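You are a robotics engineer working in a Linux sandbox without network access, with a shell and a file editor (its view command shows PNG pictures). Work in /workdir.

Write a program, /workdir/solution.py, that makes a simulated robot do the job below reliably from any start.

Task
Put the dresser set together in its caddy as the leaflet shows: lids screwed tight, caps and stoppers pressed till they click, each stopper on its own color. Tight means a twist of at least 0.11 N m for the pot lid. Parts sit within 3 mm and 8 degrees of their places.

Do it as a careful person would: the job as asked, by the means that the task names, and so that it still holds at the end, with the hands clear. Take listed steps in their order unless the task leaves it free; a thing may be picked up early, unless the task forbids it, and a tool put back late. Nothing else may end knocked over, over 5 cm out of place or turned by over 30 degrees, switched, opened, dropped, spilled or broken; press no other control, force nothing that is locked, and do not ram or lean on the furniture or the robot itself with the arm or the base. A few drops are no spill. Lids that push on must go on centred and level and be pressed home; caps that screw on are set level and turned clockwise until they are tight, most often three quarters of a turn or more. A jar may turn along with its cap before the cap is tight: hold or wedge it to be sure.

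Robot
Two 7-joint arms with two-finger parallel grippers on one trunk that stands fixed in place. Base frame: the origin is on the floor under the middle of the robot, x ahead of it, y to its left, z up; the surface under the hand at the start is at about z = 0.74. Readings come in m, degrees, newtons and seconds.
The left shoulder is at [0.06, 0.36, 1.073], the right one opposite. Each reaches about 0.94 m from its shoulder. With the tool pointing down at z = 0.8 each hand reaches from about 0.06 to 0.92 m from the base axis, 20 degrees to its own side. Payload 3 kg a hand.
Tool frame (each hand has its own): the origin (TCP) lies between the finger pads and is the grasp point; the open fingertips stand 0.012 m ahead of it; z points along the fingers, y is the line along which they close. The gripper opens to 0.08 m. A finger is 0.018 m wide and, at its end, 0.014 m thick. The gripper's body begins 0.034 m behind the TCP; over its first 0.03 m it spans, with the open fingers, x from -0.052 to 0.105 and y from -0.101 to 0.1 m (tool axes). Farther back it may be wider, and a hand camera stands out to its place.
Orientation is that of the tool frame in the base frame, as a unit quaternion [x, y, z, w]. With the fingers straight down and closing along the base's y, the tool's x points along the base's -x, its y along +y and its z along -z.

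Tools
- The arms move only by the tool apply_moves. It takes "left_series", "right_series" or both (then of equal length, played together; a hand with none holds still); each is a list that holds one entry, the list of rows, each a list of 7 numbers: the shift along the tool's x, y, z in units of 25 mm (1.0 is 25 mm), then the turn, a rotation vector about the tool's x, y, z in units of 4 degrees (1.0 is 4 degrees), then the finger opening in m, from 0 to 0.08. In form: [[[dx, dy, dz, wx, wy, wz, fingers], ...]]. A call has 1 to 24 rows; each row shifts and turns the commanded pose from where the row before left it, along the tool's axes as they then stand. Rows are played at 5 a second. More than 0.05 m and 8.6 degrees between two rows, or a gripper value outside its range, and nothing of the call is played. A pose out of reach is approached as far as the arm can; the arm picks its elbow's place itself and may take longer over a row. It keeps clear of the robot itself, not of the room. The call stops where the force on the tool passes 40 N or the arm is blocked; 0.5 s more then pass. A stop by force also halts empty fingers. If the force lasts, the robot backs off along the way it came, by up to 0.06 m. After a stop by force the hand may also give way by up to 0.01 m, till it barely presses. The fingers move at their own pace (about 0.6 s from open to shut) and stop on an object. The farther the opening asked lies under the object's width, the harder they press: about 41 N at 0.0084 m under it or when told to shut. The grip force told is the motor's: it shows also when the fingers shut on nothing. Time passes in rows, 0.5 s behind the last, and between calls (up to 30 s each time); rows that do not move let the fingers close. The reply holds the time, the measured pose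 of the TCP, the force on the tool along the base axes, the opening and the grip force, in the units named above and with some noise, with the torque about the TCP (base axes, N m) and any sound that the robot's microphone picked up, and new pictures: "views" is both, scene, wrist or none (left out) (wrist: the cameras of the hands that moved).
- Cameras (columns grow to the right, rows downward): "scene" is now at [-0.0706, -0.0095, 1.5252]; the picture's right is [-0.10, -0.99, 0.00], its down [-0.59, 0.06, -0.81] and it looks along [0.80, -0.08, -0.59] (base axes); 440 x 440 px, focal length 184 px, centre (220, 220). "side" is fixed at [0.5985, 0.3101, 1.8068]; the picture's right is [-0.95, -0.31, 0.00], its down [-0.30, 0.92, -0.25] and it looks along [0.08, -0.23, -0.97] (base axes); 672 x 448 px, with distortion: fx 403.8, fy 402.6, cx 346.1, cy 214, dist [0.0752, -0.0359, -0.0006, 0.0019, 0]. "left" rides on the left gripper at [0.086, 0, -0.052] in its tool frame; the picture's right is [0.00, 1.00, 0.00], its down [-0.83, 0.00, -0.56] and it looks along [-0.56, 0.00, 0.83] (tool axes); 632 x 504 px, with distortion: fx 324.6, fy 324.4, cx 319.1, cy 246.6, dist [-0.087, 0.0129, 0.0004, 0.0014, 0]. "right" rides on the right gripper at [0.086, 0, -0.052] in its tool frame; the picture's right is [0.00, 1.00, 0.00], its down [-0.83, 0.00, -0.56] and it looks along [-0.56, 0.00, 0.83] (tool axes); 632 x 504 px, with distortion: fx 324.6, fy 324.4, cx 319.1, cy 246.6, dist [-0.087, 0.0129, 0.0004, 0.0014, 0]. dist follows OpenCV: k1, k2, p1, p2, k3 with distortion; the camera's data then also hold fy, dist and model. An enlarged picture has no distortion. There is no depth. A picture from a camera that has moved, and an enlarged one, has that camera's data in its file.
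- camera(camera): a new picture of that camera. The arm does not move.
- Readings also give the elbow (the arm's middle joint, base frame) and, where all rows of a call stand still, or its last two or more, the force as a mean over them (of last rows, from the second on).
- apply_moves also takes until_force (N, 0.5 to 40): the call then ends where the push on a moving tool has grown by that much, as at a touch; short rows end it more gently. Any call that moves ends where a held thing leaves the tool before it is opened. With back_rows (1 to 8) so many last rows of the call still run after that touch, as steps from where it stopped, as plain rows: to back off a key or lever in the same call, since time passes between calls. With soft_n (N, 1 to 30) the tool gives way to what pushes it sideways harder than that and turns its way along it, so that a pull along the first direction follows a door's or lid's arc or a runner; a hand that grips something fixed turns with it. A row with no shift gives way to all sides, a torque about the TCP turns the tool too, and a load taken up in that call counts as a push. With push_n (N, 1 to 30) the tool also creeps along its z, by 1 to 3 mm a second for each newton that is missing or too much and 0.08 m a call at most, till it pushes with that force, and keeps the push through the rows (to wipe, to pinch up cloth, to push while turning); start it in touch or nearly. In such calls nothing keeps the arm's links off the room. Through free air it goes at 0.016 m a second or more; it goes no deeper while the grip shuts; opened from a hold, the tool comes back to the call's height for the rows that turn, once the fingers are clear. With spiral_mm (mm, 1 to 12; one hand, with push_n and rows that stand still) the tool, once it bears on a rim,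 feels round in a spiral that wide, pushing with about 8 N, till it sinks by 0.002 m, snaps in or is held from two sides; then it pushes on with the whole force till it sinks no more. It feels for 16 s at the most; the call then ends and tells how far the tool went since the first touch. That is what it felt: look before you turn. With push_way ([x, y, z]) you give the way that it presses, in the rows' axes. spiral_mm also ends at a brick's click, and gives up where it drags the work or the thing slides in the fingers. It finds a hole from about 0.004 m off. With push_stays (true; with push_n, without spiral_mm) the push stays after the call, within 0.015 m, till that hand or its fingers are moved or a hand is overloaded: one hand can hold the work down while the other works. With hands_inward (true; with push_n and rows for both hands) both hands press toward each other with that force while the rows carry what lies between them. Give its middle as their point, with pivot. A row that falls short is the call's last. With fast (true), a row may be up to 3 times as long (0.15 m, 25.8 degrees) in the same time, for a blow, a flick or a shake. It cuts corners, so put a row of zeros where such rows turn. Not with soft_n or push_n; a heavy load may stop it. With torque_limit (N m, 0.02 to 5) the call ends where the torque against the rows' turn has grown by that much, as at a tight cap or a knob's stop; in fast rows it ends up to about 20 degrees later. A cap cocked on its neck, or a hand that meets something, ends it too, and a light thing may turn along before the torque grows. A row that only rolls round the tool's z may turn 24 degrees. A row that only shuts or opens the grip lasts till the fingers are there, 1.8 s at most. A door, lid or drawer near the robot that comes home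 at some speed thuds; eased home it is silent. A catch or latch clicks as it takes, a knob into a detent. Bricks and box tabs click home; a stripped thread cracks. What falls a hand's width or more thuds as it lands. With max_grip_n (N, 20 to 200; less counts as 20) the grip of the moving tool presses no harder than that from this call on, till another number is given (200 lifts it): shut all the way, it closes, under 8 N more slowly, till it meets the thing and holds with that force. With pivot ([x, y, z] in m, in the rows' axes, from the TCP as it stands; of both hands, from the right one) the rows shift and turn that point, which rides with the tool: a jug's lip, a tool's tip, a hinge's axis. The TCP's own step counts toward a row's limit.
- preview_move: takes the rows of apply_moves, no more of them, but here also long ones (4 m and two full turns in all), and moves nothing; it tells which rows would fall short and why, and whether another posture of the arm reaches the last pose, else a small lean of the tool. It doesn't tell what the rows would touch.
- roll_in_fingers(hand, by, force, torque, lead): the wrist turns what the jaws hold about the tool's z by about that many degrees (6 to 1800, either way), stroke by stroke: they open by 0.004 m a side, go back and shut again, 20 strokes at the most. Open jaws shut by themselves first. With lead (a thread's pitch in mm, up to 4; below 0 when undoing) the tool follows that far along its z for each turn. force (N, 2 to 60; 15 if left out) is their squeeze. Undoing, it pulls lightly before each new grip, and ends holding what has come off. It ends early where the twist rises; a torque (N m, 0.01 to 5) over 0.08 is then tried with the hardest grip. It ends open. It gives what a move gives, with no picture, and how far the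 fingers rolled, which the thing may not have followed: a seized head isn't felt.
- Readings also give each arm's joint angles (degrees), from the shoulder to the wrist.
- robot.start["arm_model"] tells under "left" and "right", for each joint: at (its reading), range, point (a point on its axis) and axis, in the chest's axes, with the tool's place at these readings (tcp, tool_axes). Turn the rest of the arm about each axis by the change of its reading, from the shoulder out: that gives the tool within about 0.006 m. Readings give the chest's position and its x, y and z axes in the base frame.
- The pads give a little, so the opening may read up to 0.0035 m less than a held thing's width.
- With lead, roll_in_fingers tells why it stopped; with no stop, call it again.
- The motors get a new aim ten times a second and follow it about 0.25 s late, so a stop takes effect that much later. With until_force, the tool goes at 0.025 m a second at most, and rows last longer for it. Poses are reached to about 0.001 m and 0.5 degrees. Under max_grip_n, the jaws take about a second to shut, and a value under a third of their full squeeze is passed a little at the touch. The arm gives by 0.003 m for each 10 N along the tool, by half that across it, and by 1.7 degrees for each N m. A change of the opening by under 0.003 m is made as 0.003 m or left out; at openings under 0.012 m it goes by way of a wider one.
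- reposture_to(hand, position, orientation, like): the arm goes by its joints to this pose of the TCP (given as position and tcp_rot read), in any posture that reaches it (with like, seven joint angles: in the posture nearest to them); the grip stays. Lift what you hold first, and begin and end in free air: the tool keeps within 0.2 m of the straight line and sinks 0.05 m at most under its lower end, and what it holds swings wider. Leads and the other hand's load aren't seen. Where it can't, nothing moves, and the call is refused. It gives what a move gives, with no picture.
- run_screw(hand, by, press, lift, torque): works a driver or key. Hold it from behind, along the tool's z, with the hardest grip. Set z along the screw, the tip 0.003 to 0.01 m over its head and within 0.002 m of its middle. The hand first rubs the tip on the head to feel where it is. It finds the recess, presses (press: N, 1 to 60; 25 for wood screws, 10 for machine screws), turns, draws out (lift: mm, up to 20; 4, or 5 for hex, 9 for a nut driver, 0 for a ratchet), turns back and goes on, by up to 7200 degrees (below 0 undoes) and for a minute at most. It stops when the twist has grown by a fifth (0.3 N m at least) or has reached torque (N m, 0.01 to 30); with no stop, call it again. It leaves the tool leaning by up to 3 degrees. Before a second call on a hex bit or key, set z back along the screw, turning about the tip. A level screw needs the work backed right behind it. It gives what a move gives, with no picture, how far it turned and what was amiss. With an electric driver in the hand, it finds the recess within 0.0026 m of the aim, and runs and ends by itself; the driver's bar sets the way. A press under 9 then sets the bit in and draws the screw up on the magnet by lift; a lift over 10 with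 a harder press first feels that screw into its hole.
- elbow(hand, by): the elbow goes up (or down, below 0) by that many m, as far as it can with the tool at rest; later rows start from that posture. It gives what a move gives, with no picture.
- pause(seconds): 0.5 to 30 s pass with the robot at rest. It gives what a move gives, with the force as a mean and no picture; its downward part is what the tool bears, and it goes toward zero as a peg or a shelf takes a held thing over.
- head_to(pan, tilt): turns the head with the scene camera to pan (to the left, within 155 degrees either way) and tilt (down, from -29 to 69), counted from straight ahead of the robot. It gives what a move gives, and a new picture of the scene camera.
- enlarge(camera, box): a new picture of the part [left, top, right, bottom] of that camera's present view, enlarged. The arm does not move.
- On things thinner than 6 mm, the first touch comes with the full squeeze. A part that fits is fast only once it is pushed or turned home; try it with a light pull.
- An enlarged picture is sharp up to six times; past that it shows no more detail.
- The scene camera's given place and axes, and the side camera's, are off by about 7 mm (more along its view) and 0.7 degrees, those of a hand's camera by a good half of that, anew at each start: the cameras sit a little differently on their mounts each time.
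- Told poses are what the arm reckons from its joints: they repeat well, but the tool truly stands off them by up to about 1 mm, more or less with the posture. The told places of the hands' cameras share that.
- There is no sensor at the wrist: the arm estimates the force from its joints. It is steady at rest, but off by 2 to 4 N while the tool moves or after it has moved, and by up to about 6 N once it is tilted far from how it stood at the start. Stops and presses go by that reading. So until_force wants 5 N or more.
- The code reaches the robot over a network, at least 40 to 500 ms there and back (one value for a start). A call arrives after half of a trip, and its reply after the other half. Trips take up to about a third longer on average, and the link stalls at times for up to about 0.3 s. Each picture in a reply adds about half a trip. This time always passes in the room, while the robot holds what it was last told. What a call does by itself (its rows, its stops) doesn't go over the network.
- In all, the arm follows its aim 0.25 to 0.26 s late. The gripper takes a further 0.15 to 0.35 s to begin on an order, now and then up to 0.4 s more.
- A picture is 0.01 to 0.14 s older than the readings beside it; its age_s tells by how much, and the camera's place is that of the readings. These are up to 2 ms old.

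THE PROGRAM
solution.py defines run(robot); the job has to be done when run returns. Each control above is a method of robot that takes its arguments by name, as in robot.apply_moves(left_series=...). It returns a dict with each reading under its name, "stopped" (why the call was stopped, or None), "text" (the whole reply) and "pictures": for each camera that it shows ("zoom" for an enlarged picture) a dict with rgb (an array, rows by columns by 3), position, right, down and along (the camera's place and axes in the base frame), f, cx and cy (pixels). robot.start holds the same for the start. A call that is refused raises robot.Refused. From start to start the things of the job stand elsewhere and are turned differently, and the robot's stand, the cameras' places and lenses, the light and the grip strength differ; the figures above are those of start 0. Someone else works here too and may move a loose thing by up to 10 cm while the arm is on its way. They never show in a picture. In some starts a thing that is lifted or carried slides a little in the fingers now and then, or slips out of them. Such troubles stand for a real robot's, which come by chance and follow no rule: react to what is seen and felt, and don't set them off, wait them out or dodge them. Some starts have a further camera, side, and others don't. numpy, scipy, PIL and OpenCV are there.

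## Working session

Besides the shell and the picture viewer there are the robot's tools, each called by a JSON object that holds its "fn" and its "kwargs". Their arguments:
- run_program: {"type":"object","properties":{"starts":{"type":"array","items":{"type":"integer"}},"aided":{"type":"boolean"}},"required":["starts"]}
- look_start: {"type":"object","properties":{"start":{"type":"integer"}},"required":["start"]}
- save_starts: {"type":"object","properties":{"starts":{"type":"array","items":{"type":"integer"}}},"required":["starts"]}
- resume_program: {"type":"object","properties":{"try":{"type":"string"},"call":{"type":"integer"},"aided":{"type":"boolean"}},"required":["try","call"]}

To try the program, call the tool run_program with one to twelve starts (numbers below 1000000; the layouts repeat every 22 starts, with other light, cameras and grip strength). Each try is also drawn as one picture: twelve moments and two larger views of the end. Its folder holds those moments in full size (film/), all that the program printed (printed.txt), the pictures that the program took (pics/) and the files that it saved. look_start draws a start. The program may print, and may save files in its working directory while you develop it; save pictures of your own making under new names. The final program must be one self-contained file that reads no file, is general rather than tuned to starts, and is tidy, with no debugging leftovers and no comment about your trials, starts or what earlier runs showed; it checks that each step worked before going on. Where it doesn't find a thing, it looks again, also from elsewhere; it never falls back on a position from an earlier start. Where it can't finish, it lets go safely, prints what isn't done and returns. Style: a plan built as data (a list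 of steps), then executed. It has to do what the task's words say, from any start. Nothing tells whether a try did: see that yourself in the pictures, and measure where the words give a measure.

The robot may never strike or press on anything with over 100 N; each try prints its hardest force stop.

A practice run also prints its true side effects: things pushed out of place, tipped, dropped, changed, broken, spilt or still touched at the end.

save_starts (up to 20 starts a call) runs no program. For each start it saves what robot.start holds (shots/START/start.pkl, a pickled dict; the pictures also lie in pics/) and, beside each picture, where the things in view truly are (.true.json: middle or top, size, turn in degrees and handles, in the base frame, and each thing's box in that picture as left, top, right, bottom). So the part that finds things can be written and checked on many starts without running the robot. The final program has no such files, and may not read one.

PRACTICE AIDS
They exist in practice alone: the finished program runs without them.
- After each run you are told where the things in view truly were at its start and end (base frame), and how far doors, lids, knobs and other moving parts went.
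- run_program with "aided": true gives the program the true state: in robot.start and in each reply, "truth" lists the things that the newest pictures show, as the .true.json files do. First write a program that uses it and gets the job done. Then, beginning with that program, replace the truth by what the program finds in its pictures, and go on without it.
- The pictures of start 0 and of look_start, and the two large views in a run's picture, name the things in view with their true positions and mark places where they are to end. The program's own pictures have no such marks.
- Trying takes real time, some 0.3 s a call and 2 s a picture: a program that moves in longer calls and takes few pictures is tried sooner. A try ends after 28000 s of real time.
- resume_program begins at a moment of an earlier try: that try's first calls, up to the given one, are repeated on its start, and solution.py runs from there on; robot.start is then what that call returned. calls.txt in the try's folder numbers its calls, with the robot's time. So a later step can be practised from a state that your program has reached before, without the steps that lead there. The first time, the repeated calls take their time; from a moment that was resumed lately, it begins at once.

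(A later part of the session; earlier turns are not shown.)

View /workdir/view/a.png

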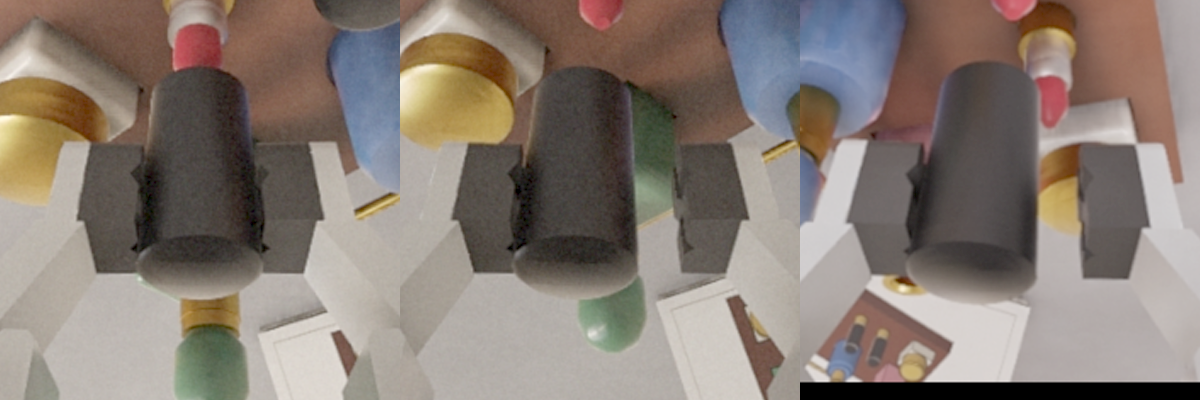

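```bash
cd /workdir && wc -l src/*.py && cat src/00_head.py src/10_maths.py src/20_shapes.py src/25_kinds.py
```

```text
   18 src/00_head.py
   90 src/10_maths.py
  157 src/20_shapes.py
   63 src/25_kinds.py
  141 src/30_vision.py
  276 src/35_fitting.py
  198 src/40_arms.py
  407 src/50_bench.py
  192 src/60_grasps.py
  138 src/70_handling.py
  132 src/80_job.py
 1812 total
"""Puts the dresser set together in its caddy, in the leaflet's order.

The hand cameras find the parts by colour and measure them by fitting their outlines. The job is
a list of steps (PLAN); each step is carried out, checked, and tried again if the check fails.
"""

import contextlib
import functools
import itertools
import math
import operator
from dataclasses import dataclass, replace

import cv2
import numpy as np
from scipy.optimize import least_squares
from scipy.spatial.transform import Rotation

# ----------------------------------------------------------------- geometry

MM = 0.001
UP = np.array([0.0, 0.0, 1.0])


def unit(v):
    return v / np.maximum(np.linalg.norm(v, axis=-1, keepdims=True), 1e-12)


def dot(a, b):
    return (a * b).sum(-1)


def grid(xs, ys, zs):
    return np.stack(np.meshgrid(xs, ys, zs, indexing="ij"), -1).reshape(-1, 3)


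def frame(position=(0, 0, 0), rotation=None):
    """A 4 x 4 pose."""
    pose = np.eye(4)
    pose[:3, 3] = position
    if rotation is not None:
        pose[:3, :3] = rotation
    return pose


def turn(axis, degrees):
    return Rotation.from_euler(axis, degrees, degrees=True).as_matrix()


def upright(x, y, z, yaw=0.0):
    return frame((x, y, z), turn("z", yaw))


def inverse(pose):
    back = pose[:3, :3].T
    return frame(-back @ pose[:3, 3], back)


def carry(pose, points):
    return np.asarray(points) @ pose[:3, :3].T + pose[:3, 3]


def shifted(pose, by):
    return frame(pose[:3, 3] + by, pose[:3, :3])


def raised(pose, by):
    return shifted(pose, UP * by)


def nudged(pose, step, pivot):
    """The pose shifted by step[:3] and turned by the rotation vector step[3:] about pivot."""
    rot = Rotation.from_rotvec(step[3:]).as_matrix()
    return frame(pivot + step[:3] + rot @ (pose[:3, 3] - pivot), rot @ pose[:3, :3])


def rotation_between(a, b):
    """Rotation vector (base axes, radians) that turns pose a into pose b."""
    return Rotation.from_matrix(b[:3, :3] @ a[:3, :3].T).as_rotvec()


def angle_between(a, b):
    return math.degrees(np.linalg.norm(rotation_between(a, b)))


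def gap_between(a, b):
    return float(np.linalg.norm(a[:3, 3] - b[:3, 3]))


def offset_between(a, b):
    """Horizontal distance."""
    return float(np.linalg.norm(a[:2, 3] - b[:2, 3]))


def yaw_of(pose):
    return math.degrees(math.atan2(pose[1, 0], pose[0, 0]))


def lean_of(pose):
    return math.degrees(math.acos(np.clip(pose[2, 2], -1, 1)))


def is_upright(pose):
    return lean_of(pose) < 5


def wrap(degrees, period=360.0):
    return (degrees + period / 2) % period - period / 2
# ------------------------------------------------------------------- shapes
# Sizes are given in mm, in the thing's own frame: origin under its middle, z up.
# Each solid tells its outline as seen from an eye (points and tangents) and
# the distance of points from its surface (negative inside).


def spaced(length, spacing):
    count = max(2, int(round(length / spacing)))
    return (np.arange(count) + 0.5) / count


def circle(radius, z, spacing, centre=(0.0, 0.0)):
    angle = 2 * np.pi * spaced(max(2 * np.pi * radius, 12 * spacing), spacing)
    out = np.stack([np.cos(angle), np.sin(angle), 0 * angle], 1)
    return out * radius + [centre[0], centre[1], z], np.cross(UP, out)


def line(a, b, spacing):
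    a, b = np.asarray(a, float), np.asarray(b, float)
    points = a + spaced(np.linalg.norm(b - a), spacing)[:, None] * (b - a)
    return points, np.tile(unit(b - a), (len(points), 1))


class Turned:
    """A solid of revolution. profile: (radius, z) from bottom to top; rings: its visible circles."""

    def __init__(self, profile, rings=()):
        self.profile = np.array(profile, float) * MM
        self.rings = np.array(rings, float).reshape(-1, 2) * MM
        (_, low), (_, high) = self.profile[0], self.profile[-1]
        self.loop = np.vstack([[0, low], self.profile, [0, high]])
        wide = self.profile[:, 0].max()
        self.low, self.high = np.array([-wide, -wide, low]), np.array([wide, wide, high])

    def outline(self, eye, spacing):
        pieces = [circle(r, z, spacing) for r, z in self.rings]
        steps = np.diff(self.loop, axis=0)
        normals = unit(np.stack([steps[:, 1], -steps[:, 0]], 1))
        away, bearing = math.hypot(eye[0], eye[1]), math.atan2(eye[1], eye[0])
        for k, (r, z) in enumerate(self.profile):
            if len(self.rings) and np.abs(self.rings - (r, z)).sum(1).min() < 1e-6:
                continue
            points, tangents = circle(r, z, spacing)
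            out, view = unit(points * [1, 1, 0]), eye - points
            faces = [nr * np.sum(out * view, 1) + nz * view[:, 2] for nr, nz in normals[k:k + 2]]
            edge = faces[0] * faces[1] < 0
            pieces.append((points[edge], tangents[edge]))
        for (r0, z0), (r1, z1), (nr, nz) in zip(self.profile, self.profile[1:], normals[1:]):
            cosine = (r0 - nz * (eye[2] - z0) / max(nr, 1e-6)) / max(away, 1e-6)
            if nr > 0.05 and abs(cosine) < 1 and z1 - z0 > 1.5 * MM:
                for angle in (bearing + math.acos(cosine), bearing - math.acos(cosine)):
                    c, s = math.cos(angle), math.sin(angle)
                    pieces.append(line((r0 * c, r0 * s, z0), (r1 * c, r1 * s, z1), spacing))
        return pieces

    def distance(self, points):
        flat = np.stack([np.hypot(points[..., 0], points[..., 1]), points[..., 2]], -1)
        nearest = np.full(flat.shape[:-1], np.inf)
        for a, b in zip(self.loop, self.loop[1:]):
            share = np.clip((flat - a) @ (b - a) / max((b - a) @ (b - a), 1e-18), 0, 1)
            nearest = np.minimum(nearest, np.linalg.norm(flat - a - share[..., None] * (b - a), axis=-1))
        wall = np.interp(flat[..., 1], self.profile[:, 1], self.profile[:, 0], left=-1, right=-1)
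        return np.where(flat[..., 0] < wall, -nearest, nearest)

    def skin(self, spacing):
        loop = np.vstack([line((*a, 0), (*b, 0), spacing)[0][:, :2] for a, b in zip(self.loop, self.loop[1:])])
        return np.vstack([circle(r, z, spacing)[0] for r, z in np.vstack([loop, self.profile])])


class Block:
    """A box between two corners, its edges rounded; holes: (x, y, width, depth) or (x, y, diameter) in its top."""

    def __init__(self, low, high, rounding=0.0, holes=(), drawn=True):
        self.low, self.high = np.array(low, float) * MM, np.array(high, float) * MM
        self.middle, self.rounding = (self.low + self.high) / 2, rounding * MM
        self.core = (self.high - self.low) / 2 - self.rounding
        self.holes, self.drawn = [np.array(hole, float) * MM for hole in holes], drawn

    def outline(self, eye, spacing):
        pieces, axes = [], np.eye(3)
        for k, si, sj in itertools.product(range(3), (-1, 1), (-1, 1)) if self.drawn else ():
            ni, nj = si * axes[(k + 1) % 3], sj * axes[(k + 2) % 3]
            mid = self.middle + (ni + nj) * self.core
            view = (eye - mid) * (1 - axes[k])
            sees = (view @ ni > self.rounding, view @ nj > self.rounding)
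            if sees[0] != sees[1] or (all(sees) and not self.rounding):
                side = unit(np.cross(axes[k], view))
                mid = mid + self.rounding * side * np.sign(side @ (ni + nj))
                pieces.append(line(mid - axes[k] * self.core, mid + axes[k] * self.core, spacing))
        for x, y, *size in self.holes:
            if len(size) == 1:
                pieces.append(circle(size[0] / 2, self.high[2], spacing / 2, (x, y)))
                continue
            corners = [(x + i * size[0] / 2, y + j * size[1] / 2, self.high[2])
                       for i, j in ((-1, -1), (1, -1), (1, 1), (-1, 1), (-1, -1))]
            pieces += [line(a, b, spacing / 2) for a, b in zip(corners, corners[1:])]
        return pieces

    def distance(self, points):
        out = np.abs(points - self.middle) - self.core
        return np.linalg.norm(np.maximum(out, 0), axis=-1) + np.minimum(out.max(-1), 0) - self.rounding

    def skin(self, spacing):
        points = grid(*(np.linspace(a, b, 2 + int((b - a) / spacing)) for a, b in zip(self.low, self.high)))
        points = points[(np.isclose(points, self.low) | np.isclose(points, self.high)).any(1)]
        inner = np.clip(points, self.middle - self.core, self.middle + self.core)
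        return inner + self.rounding * unit(points - inner) if self.rounding else points


class Shape:
    """Solids that make up one thing; core is the middle of the first."""

    def __init__(self, *solids):
        self.solids = solids
        self.low = np.min([s.low for s in solids], 0)
        self.high = np.max([s.high for s in solids], 0)
        self.middle, self.height = (self.low + self.high) / 2, self.high[2]
        self.size = float(np.linalg.norm(self.high - self.low))
        self.core = (solids[0].low + solids[0].high) / 2

    def distance(self, points):
        return np.min([s.distance(points) for s in self.solids], 0)

    def skin(self):
        return np.vstack([s.skin(max(5 * MM, self.size / 40)) for s in self.solids])

    def heart(self):
        """Points well inside the first solid, where the thing's colour must show."""
        body = self.solids[0]
        points = self.core + (body.high - body.low) * grid(*[np.linspace(-0.38, 0.38, 5)] * 3)
        return points[body.distance(points) < -1.2 * MM]

    def hides(self, points, eye, margin):
        """Which points (own frame) this shape, grown by margin, hides from the eye."""
        hidden, ray = np.zeros(len(points), bool), eye - points
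        ray = np.where(np.abs(ray) < 1e-9, 1e-9, ray)
        for solid in self.solids:
            ends = np.stack([(solid.low - margin - points) / ray, (solid.high + margin - points) / ray])
            enter, leave = np.maximum(ends.min(0).max(1), 0), np.minimum(ends.max(0).min(1), 1)
            met = np.flatnonzero((enter < leave) & ~hidden)
            if len(met):
                along = enter[met, None] + (leave - enter)[met, None] * spaced(12, 1)
                probes = points[met, None] + along[..., None] * ray[met, None]
                hidden[met] = (solid.distance(probes) < margin).any(1)
        return hidden

    def outline(self, eye, spacing):
        pieces = [piece for s in self.solids for piece in s.outline(eye, spacing)]
        points, tangents = (np.vstack(part) for part in zip(*pieces))
        shown = ~self.hides(points, eye, -0.08 * MM)
        return points[shown], tangents[shown]


def lowest(shape, pose):
    return (shape.skin @ pose[2, :3]).min() + pose[2, 3]
# -------------------------------------------------------------- the set's parts


@dataclass(frozen=True)
class Kind:
    """paint: colour of the shape's first solid; period: the turn that leaves it the same, 0 if round;
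    grips: heights (mm) at which the fingers may take it."""
    shape: Shape
    paint: str
    period: float = 0
    grips: tuple = ()

    @property
    def large(self):
        return self.shape.size > 0.15


def bottle(body):
    return Shape(body, Turned([(9.5, 55.7), (9.5, 71)], rings=[(9.5, 55.7), (9.5, 71)]))


TABLE = 0.74
POCKETS = {"left pot": (-92, -36, 46, 46), "right pot": (92, -36, 46, 46),
           "green": (85, 33, 52, 30), "blue": (0, 33, 43.8), "pink": (-85, 33, 40, 40),
           "left lipstick": (-22, -36, 20.6), "right lipstick": (22, -36, 20.6)}

CADDY = Kind(Shape(Block((-135, -75, 3), (135, 75, 23), holes=POCKETS.values()),
                   Block((-130, 66, 43), (130, 72, 48), 2, drawn=False),
                   Block((-130, 66, 23), (-124, 72, 48), 2, drawn=False),
                   Block((124, 66, 23), (130, 72, 48), 2, drawn=False)), "red wood", 360)
BOARD = Kind(Shape(Block((-90, -55, 0), (90, 55, 16))), "pale wood", 180)
POT = Kind(Shape(Block((-22, -22, 0), (22, 22, 30), 4.1),
                 Turned([(17.4, 30), (17.4, 38.8), (16.2, 40)], rings=[(13, 40)])), "white", 90, (28,))
LID = Kind(Shape(Turned([(21.45, 0), (21.45, 15.2), (17, 16.5), (1, 17)], rings=[(21.45, 15.2), (18, 0)])),
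           "gold", 0, (15, 16.5))
BOTTLES = {"green": Kind(bottle(Block((-25, -14, 0), (25, 14, 55.7), 4.3)), "green", 180, (45, 72)),
           "pink": Kind(bottle(Block((-19, -19, 0), (19, 19, 55.7), 4.3)), "pink", 90, (45, 72)),
           "blue": Kind(bottle(Turned([(19, 0), (20.9, 1.5), (20.9, 47.6), (18.2, 53.7), (9.5, 55.7)])),
                        "blue", 0, (44, 72))}
STOPPER = Shape(Turned([(7, 15), (10.8, 19.8), (10.8, 30), (8.4, 36.5), (1.5, 39.7)]),
                Turned([(3.6, 0), (4.8, 2), (4.8, 11), (8.9, 11), (8.9, 15)]))
STOPPERS = {colour: Kind(STOPPER, colour, 0, (27, 30)) for colour in BOTTLES}
LIPSTICK = Kind(Shape(Turned([(8.45, 0), (9.45, 1), (9.45, 28.1)]),
                      Turned([(7.35, 28.1), (7.35, 42.6), (6.2, 44.7), (5.75, 44.7), (5.75, 52.9), (2, 59)],
                             rings=[(7.35, 28.1), (5.75, 44.7)])), "gold", 0, (29,))
CAP = Kind(Shape(Turned([(10.45, 0), (10.45, 37), (1, 38)], rings=[(10.45, 37)])), "black", 0, (29,))
LEAFLET = Kind(Shape(Block((-210, 0, 0), (210, 6, 304))), "white", 360)
LEAFLET_LEAN = turn("x", -29)

# Where the small parts are handed out on the board (mm).
BOARD_PLACES = {"pink stopper": (50, -30, 5), "green stopper": (0, -30, 5), "blue stopper": (-50, -30, 5),
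                "left lipstick": (-66, 30, 4), "right lipstick": (-22, 30, 4),
                "left cap": (22, 30, 4), "right cap": (66, 30, 4)}

# Log brightness, log red/green and log blue/green against the table: (middle, spread).
PAINTS = {"red wood": ((-0.9, 0.53, -0.28), (0.95, 0.22, 0.2)),
          "pale wood": ((-0.1, 0.15, -0.34), (0.45, 0.11, 0.16)),
          "white": ((0.48, -0.02, -0.01), (0.33, 0.1, 0.1)),
          "black": ((-1.8, 0.1, -0.1), (1.1, 0.35, 0.5)),
          "gold": ((-0.3, 0.21, -1.05), (0.75, 0.18, 0.5)),
          "pink": ((-0.05, 0.35, 0.1), (0.75, 0.24, 0.13)),
          "green": ((-0.3, -0.37, -0.25), (0.85, 0.24, 0.22)),
          "blue": ((-0.2, -0.28, 0.34), (0.8, 0.21, 0.23))}
```

```bash
cd /workdir && cat src/30_vision.py src/35_fitting.py
```

```text
# ------------------------------------------------------------------- vision


class View:
    """One picture of a hand's camera (its axes: x right, y down, z along the view)."""

    def __init__(self, picture, tool, mount, fingers, grey=None):
        self.rgb = picture["rgb"]
        self.tool, self.pose, self.fingers = tool, tool @ mount, fingers
        self.focal = np.array([picture["f"], picture.get("fy", picture["f"])])
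        self.centre = np.array([picture["cx"], picture["cy"]]) - 0.5
        self.dist = np.array(picture.get("dist", np.zeros(5)), float)
        self.size = np.array(self.rgb.shape[1::-1])
        self.grey = self.table_colour() if grey is None else grey
        self.paint, self.blanked = functools.cache(self.likeness), np.zeros(self.rgb.shape[:2], np.uint8)

    def table_colour(self):
        """The commonest colour at the table's level round the middle of the view."""
        middle = self.on_plane([self.centre], TABLE)[0]
        points = middle + grid(np.linspace(-0.2, 0.2, 25), np.linspace(-0.3, 0.3, 35), [0])
        colours = self.sample(self.rgb, self.pixels(points[self.unscreened(points)])).astype(np.float32) + 1
        tint = np.ptp(np.log(colours), axis=1)
        return np.median(colours[tint < np.percentile(tint, 25) + 0.1], axis=0)

    def hues(self):
        """Log brightness, red/green and blue/green against the table."""
        rgb = (cv2.GaussianBlur(self.rgb.astype(np.float32), (0, 0), 1.2) + 1) / self.grey
        return np.log(np.dstack([rgb.mean(2), rgb[..., 0] / rgb[..., 1], rgb[..., 2] / rgb[..., 1]]))

    def likeness(self, paint):
        """How well each pixel matches a paint, from 0 to 1."""
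        middle, spread = np.array(PAINTS[paint], np.float32)
        return 1 / (1 + (((self.hues - middle) / spread) ** 2).sum(2) ** 3) * (1 - self.blanked)

    def blank(self, solids):
        """Leaves the colour of these (solid, pose) out of account."""
        for solid, pose in solids:
            pixels = self.pixels(carry(pose, solid.skin(np.linalg.norm(solid.high - solid.low) / 10)))
            if self.shows(pixels).any():
                border = cv2.convexHull(np.clip(pixels, -4000, 4000).round().astype(np.int32))
                cv2.polylines(cv2.fillConvexPoly(self.blanked, border, 1), [border], True, 1, 5)
        self.paint.cache_clear()

    def slopes(self):
        """The picture's edges as (xx, xy, yy) products of its gradient."""
        level = 64 / np.sqrt(self.tones[..., :1] + 0.03)
        gx, gy = (level * cv2.Sobel(self.tones, -1, *way) / 8 for way in ((1, 0), (0, 1)))
        return np.dstack([(gx * gx).sum(2), (gx * gy).sum(2), (gy * gy).sum(2)])

    def tones(self):
        """Smoothed brightness and two colour contrasts, in linear light so that blur doesn't move an edge."""
        mix = np.array([[0.33, 0.34, 0.33], [1.0, -1.0, 0.0], [0.45, 0.45, -0.9]], np.float32)
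        return cv2.GaussianBlur((self.rgb.astype(np.float32) / 128) ** 2 @ mix.T, (0, 0), 0.9)

    def pixels(self, points):
        local = carry(inverse(self.pose), points)
        x, y = np.moveaxis(local[..., :2] / np.maximum(local[..., 2:], 1e-3), -1, 0)
        k1, k2, p1, p2, _ = self.dist
        r2 = np.minimum(x * x + y * y, 3.0)
        grow = 1 + k1 * r2 + k2 * r2 * r2
        bent = (x * grow + 2 * p1 * x * y + p2 * (r2 + 2 * x * x), y * grow + p1 * (r2 + 2 * y * y) + 2 * p2 * x * y)
        return np.stack(bent, -1) * self.focal + self.centre

    def on_plane(self, pixels, z):
        """Where the rays of these pixels meet the level z."""
        matrix = np.array([[self.focal[0], 0, self.centre[0]], [0, self.focal[1], self.centre[1]], [0, 0, 1]])
        flat = cv2.undistortPoints(np.array(pixels, float).reshape(-1, 1, 2), matrix, self.dist)[:, 0]
        rays = np.c_[flat, np.ones(len(flat))] @ self.pose[:3, :3].T
        return self.pose[:3, 3] + rays * ((z - self.pose[2, 3]) / np.minimum(rays[:, 2:], -1e-3))

    def shows(self, pixels, border=3):
        return ((pixels > border) & (pixels < self.size - 1 - border)).all(-1)

    def scale(self, point):
        """Pixels a metre at this point."""
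        return self.focal[0] / max(carry(inverse(self.pose), point)[2], 0.03)

    def sample(self, image, pixels):
        if not len(pixels):
            return np.zeros(pixels.shape[:-1] + image.shape[2:])
        where = pixels.reshape(len(pixels), -1, 2).astype(np.float32)
        values = cv2.remap(image, where, None, cv2.INTER_LINEAR, borderMode=cv2.BORDER_REPLICATE)
        return values.reshape(pixels.shape[:-1] + image.shape[2:])

    def unscreened(self, points, others=()):
        """Which points are in the picture and hidden neither by the fingers nor by others: (shape, pose)."""
        free = self.shows(self.pixels(points))
        for shape, pose in [(self.fingers, self.tool), *others]:
            back = inverse(pose)
            free[free] = ~shape.hides(carry(back, points[free]), carry(back, self.pose[:3, 3]), 1.0 * MM)
        return free


class Outline:
    """The edges that a shape at a pose should show in a view."""

    def __init__(self, view, shape, pose, others=(), samples=60):
        self.view = view
        scale = view.scale(carry(pose, shape.middle))
        spacing = max(2.0 / scale, shape.size / samples)
        points, tangents = shape.outline(carry(inverse(pose), view.pose[:3, 3]), spacing)
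        self.total = len(points)
        free = view.unscreened(carry(pose, points), others)
        self.local = points[free]
        self.points = carry(pose, self.local)
        self.pixels = view.pixels(self.points)
        self.along = unit(view.pixels(self.points + 1e-4 * tangents[free] @ pose[:3, :3].T) - self.pixels)
        self.across = self.along[:, ::-1] * [1, -1]
        moves = (view.pixels(self.points[:, None] + 1e-5 * np.eye(3)) - self.pixels[:, None]) / 1e-5
        self.gain = np.einsum("nkp,np->nk", moves, self.across)

    def __len__(self):
        return len(self.points)

    def motion(self, pivot):
        """Pixels that each edge moves across itself for a shift and a turn about pivot."""
        return np.hstack([self.gain, np.cross(self.points - pivot, self.gain)])

    def contrast(self, reach):
        """Edge strength across the outline, in half-pixel steps from -reach to reach."""
        steps = np.arange(-2 * reach - 1, 2 * reach + 2) / 2
        spots = (self.pixels[:, None, None] + steps[None, :, None, None] * self.across[:, None, None]
                 + np.array([-1.5, 0, 1.5])[None, None, :, None] * self.along[:, None, None])
        tones = self.view.sample(self.view.tones, spots).mean(2)
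        level = np.sqrt(tones[..., 0].mean(1, keepdims=True) + 0.03)
        return 64 * np.linalg.norm(tones[:, 2:] - tones[:, :-2], axis=-1) / level

    def matches(self, reach):
        """Offset (pixels) of the likeliest edge from each point, and a weight for it."""
        whole = int(math.ceil(reach)) + 1
        strength = self.contrast(whole)
        before, here, after = strength[:, :-2], strength[:, 1:-1], strength[:, 2:]
        steps = np.arange(-2 * whole + 1, 2 * whole) / 2
        merit = np.where((here >= before) & (here > after), here, 0) * np.exp(-(steps / reach) ** 2)
        rows, best = np.arange(len(merit)), merit.argmax(1)
        a, b, c = before[rows, best], here[rows, best], after[rows, best]
        offset = steps[best] + 0.25 * np.clip((a - c) / np.minimum(a - 2 * b + c, -1e-6), -2, 2)
        return offset, np.where(merit[rows, best] > 0, np.clip((b - 1.2) / 3.0, 0, 1), 0)
# ------------------------------------------------------------------ fitting


@dataclass(frozen=True)
class Fit:
    """A fitted pose, with the shares of its outline that are in view and that lie on edges, the share
    of its body that has the right colour, and the number of outline points in view."""
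    pose: np.ndarray
    seen: float = 0.0
    edges: float = 0.0
    paint: float = 0.0
    points: int = 0

    @property
    def merit(self):
        return self.edges + 0.5 * self.paint if self.seen > 0.12 else 0.0

    @property
    def evidence(self):
        """Among fits to the same pictures, this is greatest for the one that explains the most."""
        return self.points * (self.edges + 0.25 * self.paint - 0.55) if self.points else -np.inf

    @property
    def good(self):
        return self.merit > 0 and self.edges > 0.62 - 0.2 * self.paint

    @property
    def sure(self):
        return self.good and self.merit > 0.85 and self.seen > 0.3


def slack(shifts, turns, axes=np.eye(3)):
    """Columns: the usual error of a pose along (mm) and about (degrees) each of the axes."""
    return np.kron(np.eye(2), axes) * np.r_[np.multiply(shifts, MM), np.radians(turns)]


def robust_step(rows, offsets, weights, taken, width):
    """Gauss-Newton step for unknowns of unit spread, of which `taken` is used up; far edges count little."""
    step = np.zeros(rows.shape[1])
    for scale in (2 * width, width, width):
        trust = weights / (1 + ((offsets - rows @ step) / scale) ** 2) ** 2
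        step = np.linalg.solve(rows.T * trust @ rows + np.eye(len(step)), rows.T @ (trust * offsets) - taken)
    return step


def paint_at(view, kind, pose, others, shifts=np.zeros((1, 3))):
    points = carry(pose, kind.shape.heart)
    points = points[view.unscreened(points, others)]
    if len(points) < 5:
        return np.zeros(len(shifts))
    return view.sample(view.paint(kind.paint), view.pixels(points + shifts[:, None])).mean(1)


def search(views, kind, poses, shifts, others):
    """Each of these poses moved by the shift that suits the pictures best; the best suited first."""
    def suits(view, pose):
        outline = Outline(view, kind.shape, pose, others, samples=25)
        if len(outline) < 8:
            return np.zeros(len(shifts))
        xx, xy, yy = np.moveaxis(view.sample(view.slopes, view.pixels(outline.points + shifts[:, None])), -1, 0)
        nx, ny = outline.across.T
        across = np.sqrt(np.abs(xx * nx * nx + 2 * xy * nx * ny + yy * ny * ny))
        along = np.sqrt(np.abs(xx + yy - across * across))
        return ((across - along) / (across + along + 3)).mean(1) + 0.5 * paint_at(view, kind, pose, others, shifts)

    scores = np.array([sum(suits(view, pose) for view in views) for pose in poses])
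    return [shifted(poses[k], shifts[scores[k].argmax()]) for k in np.argsort(-scores.max(1))]


def refine(views, kind, guess, freedom, others=(), reach=5.0):
    """Fits the outline to the pictures' edges, from a guess that is within `reach` pixels."""
    pose, pivot, taken = guess, carry(guess, kind.shape.middle), np.zeros(freedom.shape[1])
    for pixels in np.geomspace(reach, 1.8, 4):
        outlines = [Outline(view, kind.shape, pose, others) for view in views]
        shown = [outline for outline in outlines if len(outline) >= 12]
        if not shown:
            return Fit(guess)
        offsets, weights = np.hstack([outline.matches(pixels) for outline in shown])
        rows = np.vstack([outline.motion(pivot) for outline in shown]) @ freedom
        step = robust_step(rows, offsets, weights, taken, 0.45 * pixels)
        taken += step
        pose = nudged(guess, freedom @ taken, pivot)
    tolerance = 0.8 + 0.15 * MM * views[0].scale(pivot)
    edges = np.mean((np.abs(offsets - rows @ step) < tolerance) & (weights > 0.1))
    paint = np.mean([paint_at(outline.view, kind, pose, others)[0] for outline in shown])
    return Fit(pose, len(rows) / sum(outline.total for outline in outlines), edges, paint, len(rows))


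def best_fit(fits):
    return max(fits, key=lambda fit: fit.merit)


def strongest(fits):
    return sorted(fits, key=lambda fit: -fit.evidence)


def spun(pose, degrees, pivot=None):
    """The pose turned about the upright through pivot."""
    return nudged(pose, np.r_[0, 0, 0, 0, 0, math.radians(degrees)], pose[:3, 3] if pivot is None else pivot)


def fit_resting(view, kind, guess, others, shift, yaw, lift=0.0):
    """Fits a thing that rests on a level face, within `shift` m and `yaw` degrees of the guess;
    `lift` is how uncertain (mm) that face's height is."""
    pivot = carry(guess, kind.shape.middle)
    step = max(2.0 / view.scale(pivot), shift / 10)
    if kind.period == 0 and abs(guess[2, 2]) > 0.999:
        yaw = 0
    ticks = np.linspace(-shift, shift, 1 + 2 * math.ceil(shift / step))
    yaws = np.linspace(-yaw, yaw, 1 + 2 * math.ceil(yaw / math.degrees(3 * step / kind.shape.size)))
    levels = np.array([-1.5, 0, 1.5] if lift > 3 else [0]) * lift * MM
    found = search([view], kind, [spun(guess, a, pivot) for a in yaws], grid(ticks, ticks, levels), others)[0]
    freedom, reach = slack((5, 5, lift), (0, 0, 8 if yaw else 0)), max(4.0, 1.5 * step * view.scale(pivot))
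    return best_fit(refine([view], kind, pose, freedom, others, reach) for pose in (found, guess))


def fit_held(view, kind, grip):
    """Fits a thing between the fingers. One picture tells its depth poorly, so it is taken to sit
    as it was gripped, or else to have slid along its own axis, unless another seat suits the picture far better."""
    guess, axes = view.tool @ grip, view.tool[:3, :3]
    firm = slack((0.2, 0.3, 3), (0.3, 0.3, 0.3), np.c_[np.cross(axes[:, 1], guess[:3, 2]), axes[:, 1], guess[:3, 2]])
    fit = refine([view], kind, guess, firm, reach=6.0)
    if fit.edges < 0.7:
        slides = np.arange(-24, 12, 0.5)[:, None] * MM * guess[:3, 2]
        fit = best_fit([fit, refine([view], kind, search([view], kind, [guess], slides, ())[0], firm)])
    if fit.edges < 0.8:
        swings = [nudged(guess, np.r_[0, 0, 0, axes[:, 1] * math.radians(a)], view.tool[:3, 3])
                  for a in range(-24, 25, 4)]
        slides = grid(np.arange(-14, 15), [0], np.arange(-16, 25)) * MM @ axes.T
        loose = best_fit(refine([view], kind, pose, slack((3, 0.3, 3), (0.3, 3, 0.3), axes))
                         for pose in (fit.pose, search([view], kind, swings, slides, ())[0]))
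        if not fit.good or loose.edges > fit.edges + 0.15:
            return loose
    return fit


def spots(view, kind, others, count=4):
    """The poses on the table whose colour best suggests the thing, standing upright."""
    middle, radius = view.on_plane([view.centre], TABLE)[0], 0.4
    body, centre = kind.shape.solids[0].skin(kind.shape.size / 12), kind.shape.core
    cell = np.ptp(body, axis=0)[:2].max() / 18
    ticks = np.arange(-radius - 14 * cell, radius + 14 * cell, cell)
    points = grid(middle[0] + ticks, middle[1] + ticks, [TABLE + centre[2]]).reshape(len(ticks), len(ticks), 3)
    pixels = view.pixels(points)
    shown = view.shows(pixels).astype(np.float32)
    plan = view.sample(view.paint(kind.paint), pixels) * shown
    gap = 1 + round(0.3 * np.ptp(body[:, 2]) / cell)
    yaws = np.arange(0, 180, 7.5) if np.ptp(np.ptp(body, axis=0)[:2]) > 2 * cell else [0.0]
    scores = []
    for yaw in yaws:
        inside = np.zeros((2 * (16 + gap) + 1,) * 2, np.uint8)
        corners = ((body - centre) @ turn("z", yaw).T)[:, 1::-1] / cell + 16 + gap
        cv2.fillConvexPoly(inside, cv2.convexHull(np.round(corners).astype(np.int32)), 1)
        ring = cv2.dilate(inside, None, iterations=gap + 2) - cv2.dilate(inside, None, iterations=gap)
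        inner, outer = (cv2.filter2D(plan, -1, k / k.sum())
                        / np.maximum(cv2.filter2D(shown, -1, k / k.sum()), 0.7) for k in (inside, ring))
        scores.append(inner - outer)
    score = np.max(scores, 0) * (np.linalg.norm(points[..., :2] - middle[:2], axis=-1) < radius)
    peaks = np.argwhere((score == cv2.dilate(score, np.ones((9, 9)))) & (score > 0.18))
    peaks = peaks[view.unscreened(points[tuple(peaks.T)], others)]
    peaks = sorted(map(tuple, peaks), key=lambda at: -score[at])[:count]
    return [upright(*points[at][:2], TABLE, yaws[np.argmax(scores, 0)[at]]) for at in peaks]


def find(view, kind, others=(), lift=0.0):
    """Good fits of the thing standing upright on the table; the best first."""
    sweep, turns = (8, range(0, kind.period, 180)) if kind.large else (45, range(0, kind.period or 90, 90))
    fits = [best_fit(fit_resting(view, kind, spun(guess, a), others, 14 * MM, sweep, lift) for a in turns)
            for guess in spots(view, kind, others)]
    return sorted((fit for fit in fits if fit.edges > 0.6 and fit.seen > 0.45 and fit.paint > 0.25),
                  key=lambda fit: -fit.merit)


def blobs(views, kind, middle, radius, others):
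    """Points within radius of middle at which all the views that see them show the thing's colour; the likeliest first."""
    ticks = np.arange(-radius, radius, 5 * MM)
    points = grid(middle[0] + ticks, middle[1] + ticks, TABLE + np.arange(8, 90, 5) * MM)
    body = kind.shape.solids[0]
    thickness, votes = (body.high - body.low).min(), []
    for view in views:
        paint = cv2.GaussianBlur(view.paint(kind.paint), (0, 0), 0.25 * thickness * view.scale(middle))
        votes.append(view.sample(paint, view.pixels(points.reshape(len(ticks), -1, 3))).ravel())
    likely = np.sort(votes, 0)[-2] > 0.1
    points, votes = points[likely], np.array(votes)[:, likely]
    if not len(points):
        return []
    voting = np.array([view.unscreened(points, others) for view in views])
    count = voting.sum(0)
    score = np.exp((np.log(votes + 0.02) * voting).sum(0) / np.maximum(count, 1)) * np.minimum(count - 1, 1.5)
    found = []
    while score.max() > 0.15 and len(found) < 4:
        near = np.linalg.norm(points - points[score.argmax()], axis=1)
        core = (near < 0.6 * kind.shape.size) & (score > 0.8 * score.max())
        found.append(points[core].mean(0))
        score[near < 0.7 * kind.shape.size] = 0
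    return found


def level_attitudes(kind):
    """The ways, but for a turn about the upright, in which a thing can rest on a level face:
    standing, upside down, and lying on its sides."""
    sides = [turn("y", 90) @ turn("z", roll) for roll in range(0, kind.period or 90, 90)]
    return [np.eye(3), turn("y", 180), *sides]


def flipped(shape):
    return frame(2 * shape.core, turn("x", 180))


def cap_way_up(views, pose, others):
    """The pose of a cap, turned over if it stands the other way up. Its two ends have the same outline,
    but its mouth is far darker than its wall."""
    if abs(pose[2, 2]) < 0.9:
        return pose
    upright_pose = pose if pose[2, 2] > 0 else pose @ flipped(CAP.shape)
    wall = np.vstack([circle(CAP.shape.high[0], z * MM, 2 * MM)[0] for z in (8, 19, 30)])
    top, shades = circle(4 * MM, CAP.shape.height, MM)[0], ([], [])
    for view in views:
        eye = carry(inverse(upright_pose), view.pose[:3, 3])
        for shade, points in zip(shades, (wall[dot(unit(wall * [1, 1, 0]), unit(eye - wall)) > 0.15], top)):
            points = carry(upright_pose, points)
            shade += list(view.sample(view.hues, view.pixels(points[view.unscreened(points, others)]))[:, 0])
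    if not all(shades):
        return pose
    return upright_pose @ flipped(CAP.shape) if np.median(shades[0]) - np.median(shades[1]) > 1 else upright_pose


def fit_anyhow(views, kind, point, others):
    """Fits a thing whose coloured part is at about this point, whichever way it lies."""
    core, free = kind.shape.core, slack((5, 5, 5), (12, 12, 12))
    level = [turn("z", yaw) @ attitude for attitude in level_attitudes(kind)
             for yaw in range(0, 360 if abs(attitude[2, 2]) < 0.5 else kind.period or 1, 10)]
    leaning = [turn("z", yaw) @ turn("y", lean) @ turn("z", roll) for lean in (18, 36, 54, 72, 108, 126, 144, 162)
               for yaw in 360 * spaced(math.sin(math.radians(lean)), 0.05) for roll in range(0, kind.period or 1, 30)]
    ticks, fit = np.linspace(-9, 9, 7) * MM, Fit(frame(point - core))
    for rotations, heights in ((level, np.linspace(-16, 16, 9) * MM), (leaning, ticks)):
        poses = search(views, kind, [frame(point - each @ core, each) for each in rotations], grid(ticks, ticks, heights), others)
        rough = strongest(refine(views, kind, pose, free, others, 7.0) for pose in poses[:12])[:3]
        guesses = [each.pose for each in rough] + [each.pose @ flipped(kind.shape) for each in rough]
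        fit = strongest([fit] + [refine(views, kind, pose, free, others, 4.0) for pose in guesses])[0]
        if fit.edges > 0.75:
            break
    return fit


def tidied(kind, pose):
    """A freely fitted pose, put right where it is nearly level or nearly on the table.
    A round thing is also rolled so that its y axis is level."""
    pivot = carry(pose, kind.shape.middle)
    rotation = pose[:3, :3]
    if not kind.period:
        rotation = turn("z", math.degrees(math.atan2(pose[1, 2], pose[0, 2]))) @ turn("y", lean_of(pose))
    steepest = np.abs(rotation[2]).argmax()
    leveller = Rotation.align_vectors([UP * np.sign(rotation[2, steepest])], [rotation[:, steepest]])[0]
    if leveller.magnitude() < math.radians(8):
        rotation = leveller.as_matrix() @ rotation
    pose = frame(pivot - rotation @ kind.shape.middle, rotation)
    above = lowest(kind.shape, pose) - TABLE
    return raised(pose, -above) if above < 2.5 * MM else pose


def find_leaflet(views, caddy):
    """The leaflet's front sheet somewhere behind the caddy: white within its borders and not round them."""
    inside = np.vstack([grid((-195, 195), [0], range(15, 300, 40)), grid(range(-195, 200, 30), [0], (10, 30))]) * MM
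    around = np.vstack([grid((-230, 230), [0], range(15, 300, 40)), grid(range(-195, 200, 30), [0], (-12, -30))]) * MM
    shifts = caddy[:3, 3] + grid(np.arange(0.06, 0.36, 0.008), np.arange(-0.3, 0.3, 0.012), [0])
    whites = [cv2.GaussianBlur(view.paint("white"), (0, 0), 2.5) for view in views]
    best, top = None, 0.15
    for yaw in range(-130, -49, 3):
        rotation, score = turn("z", yaw) @ LEAFLET_LEAN, 0
        for (view, white), (points, sign) in itertools.product(zip(views, whites), ((inside, 1), (around, -1))):
            pixels = view.pixels(points @ rotation.T + shifts[:, None])
            score += sign * (view.sample(white, pixels) * view.shows(pixels)).mean(1) / len(views)
        if score.max() > top:
            best, top = frame(shifts[score.argmax()], rotation), score.max()
    return best
```

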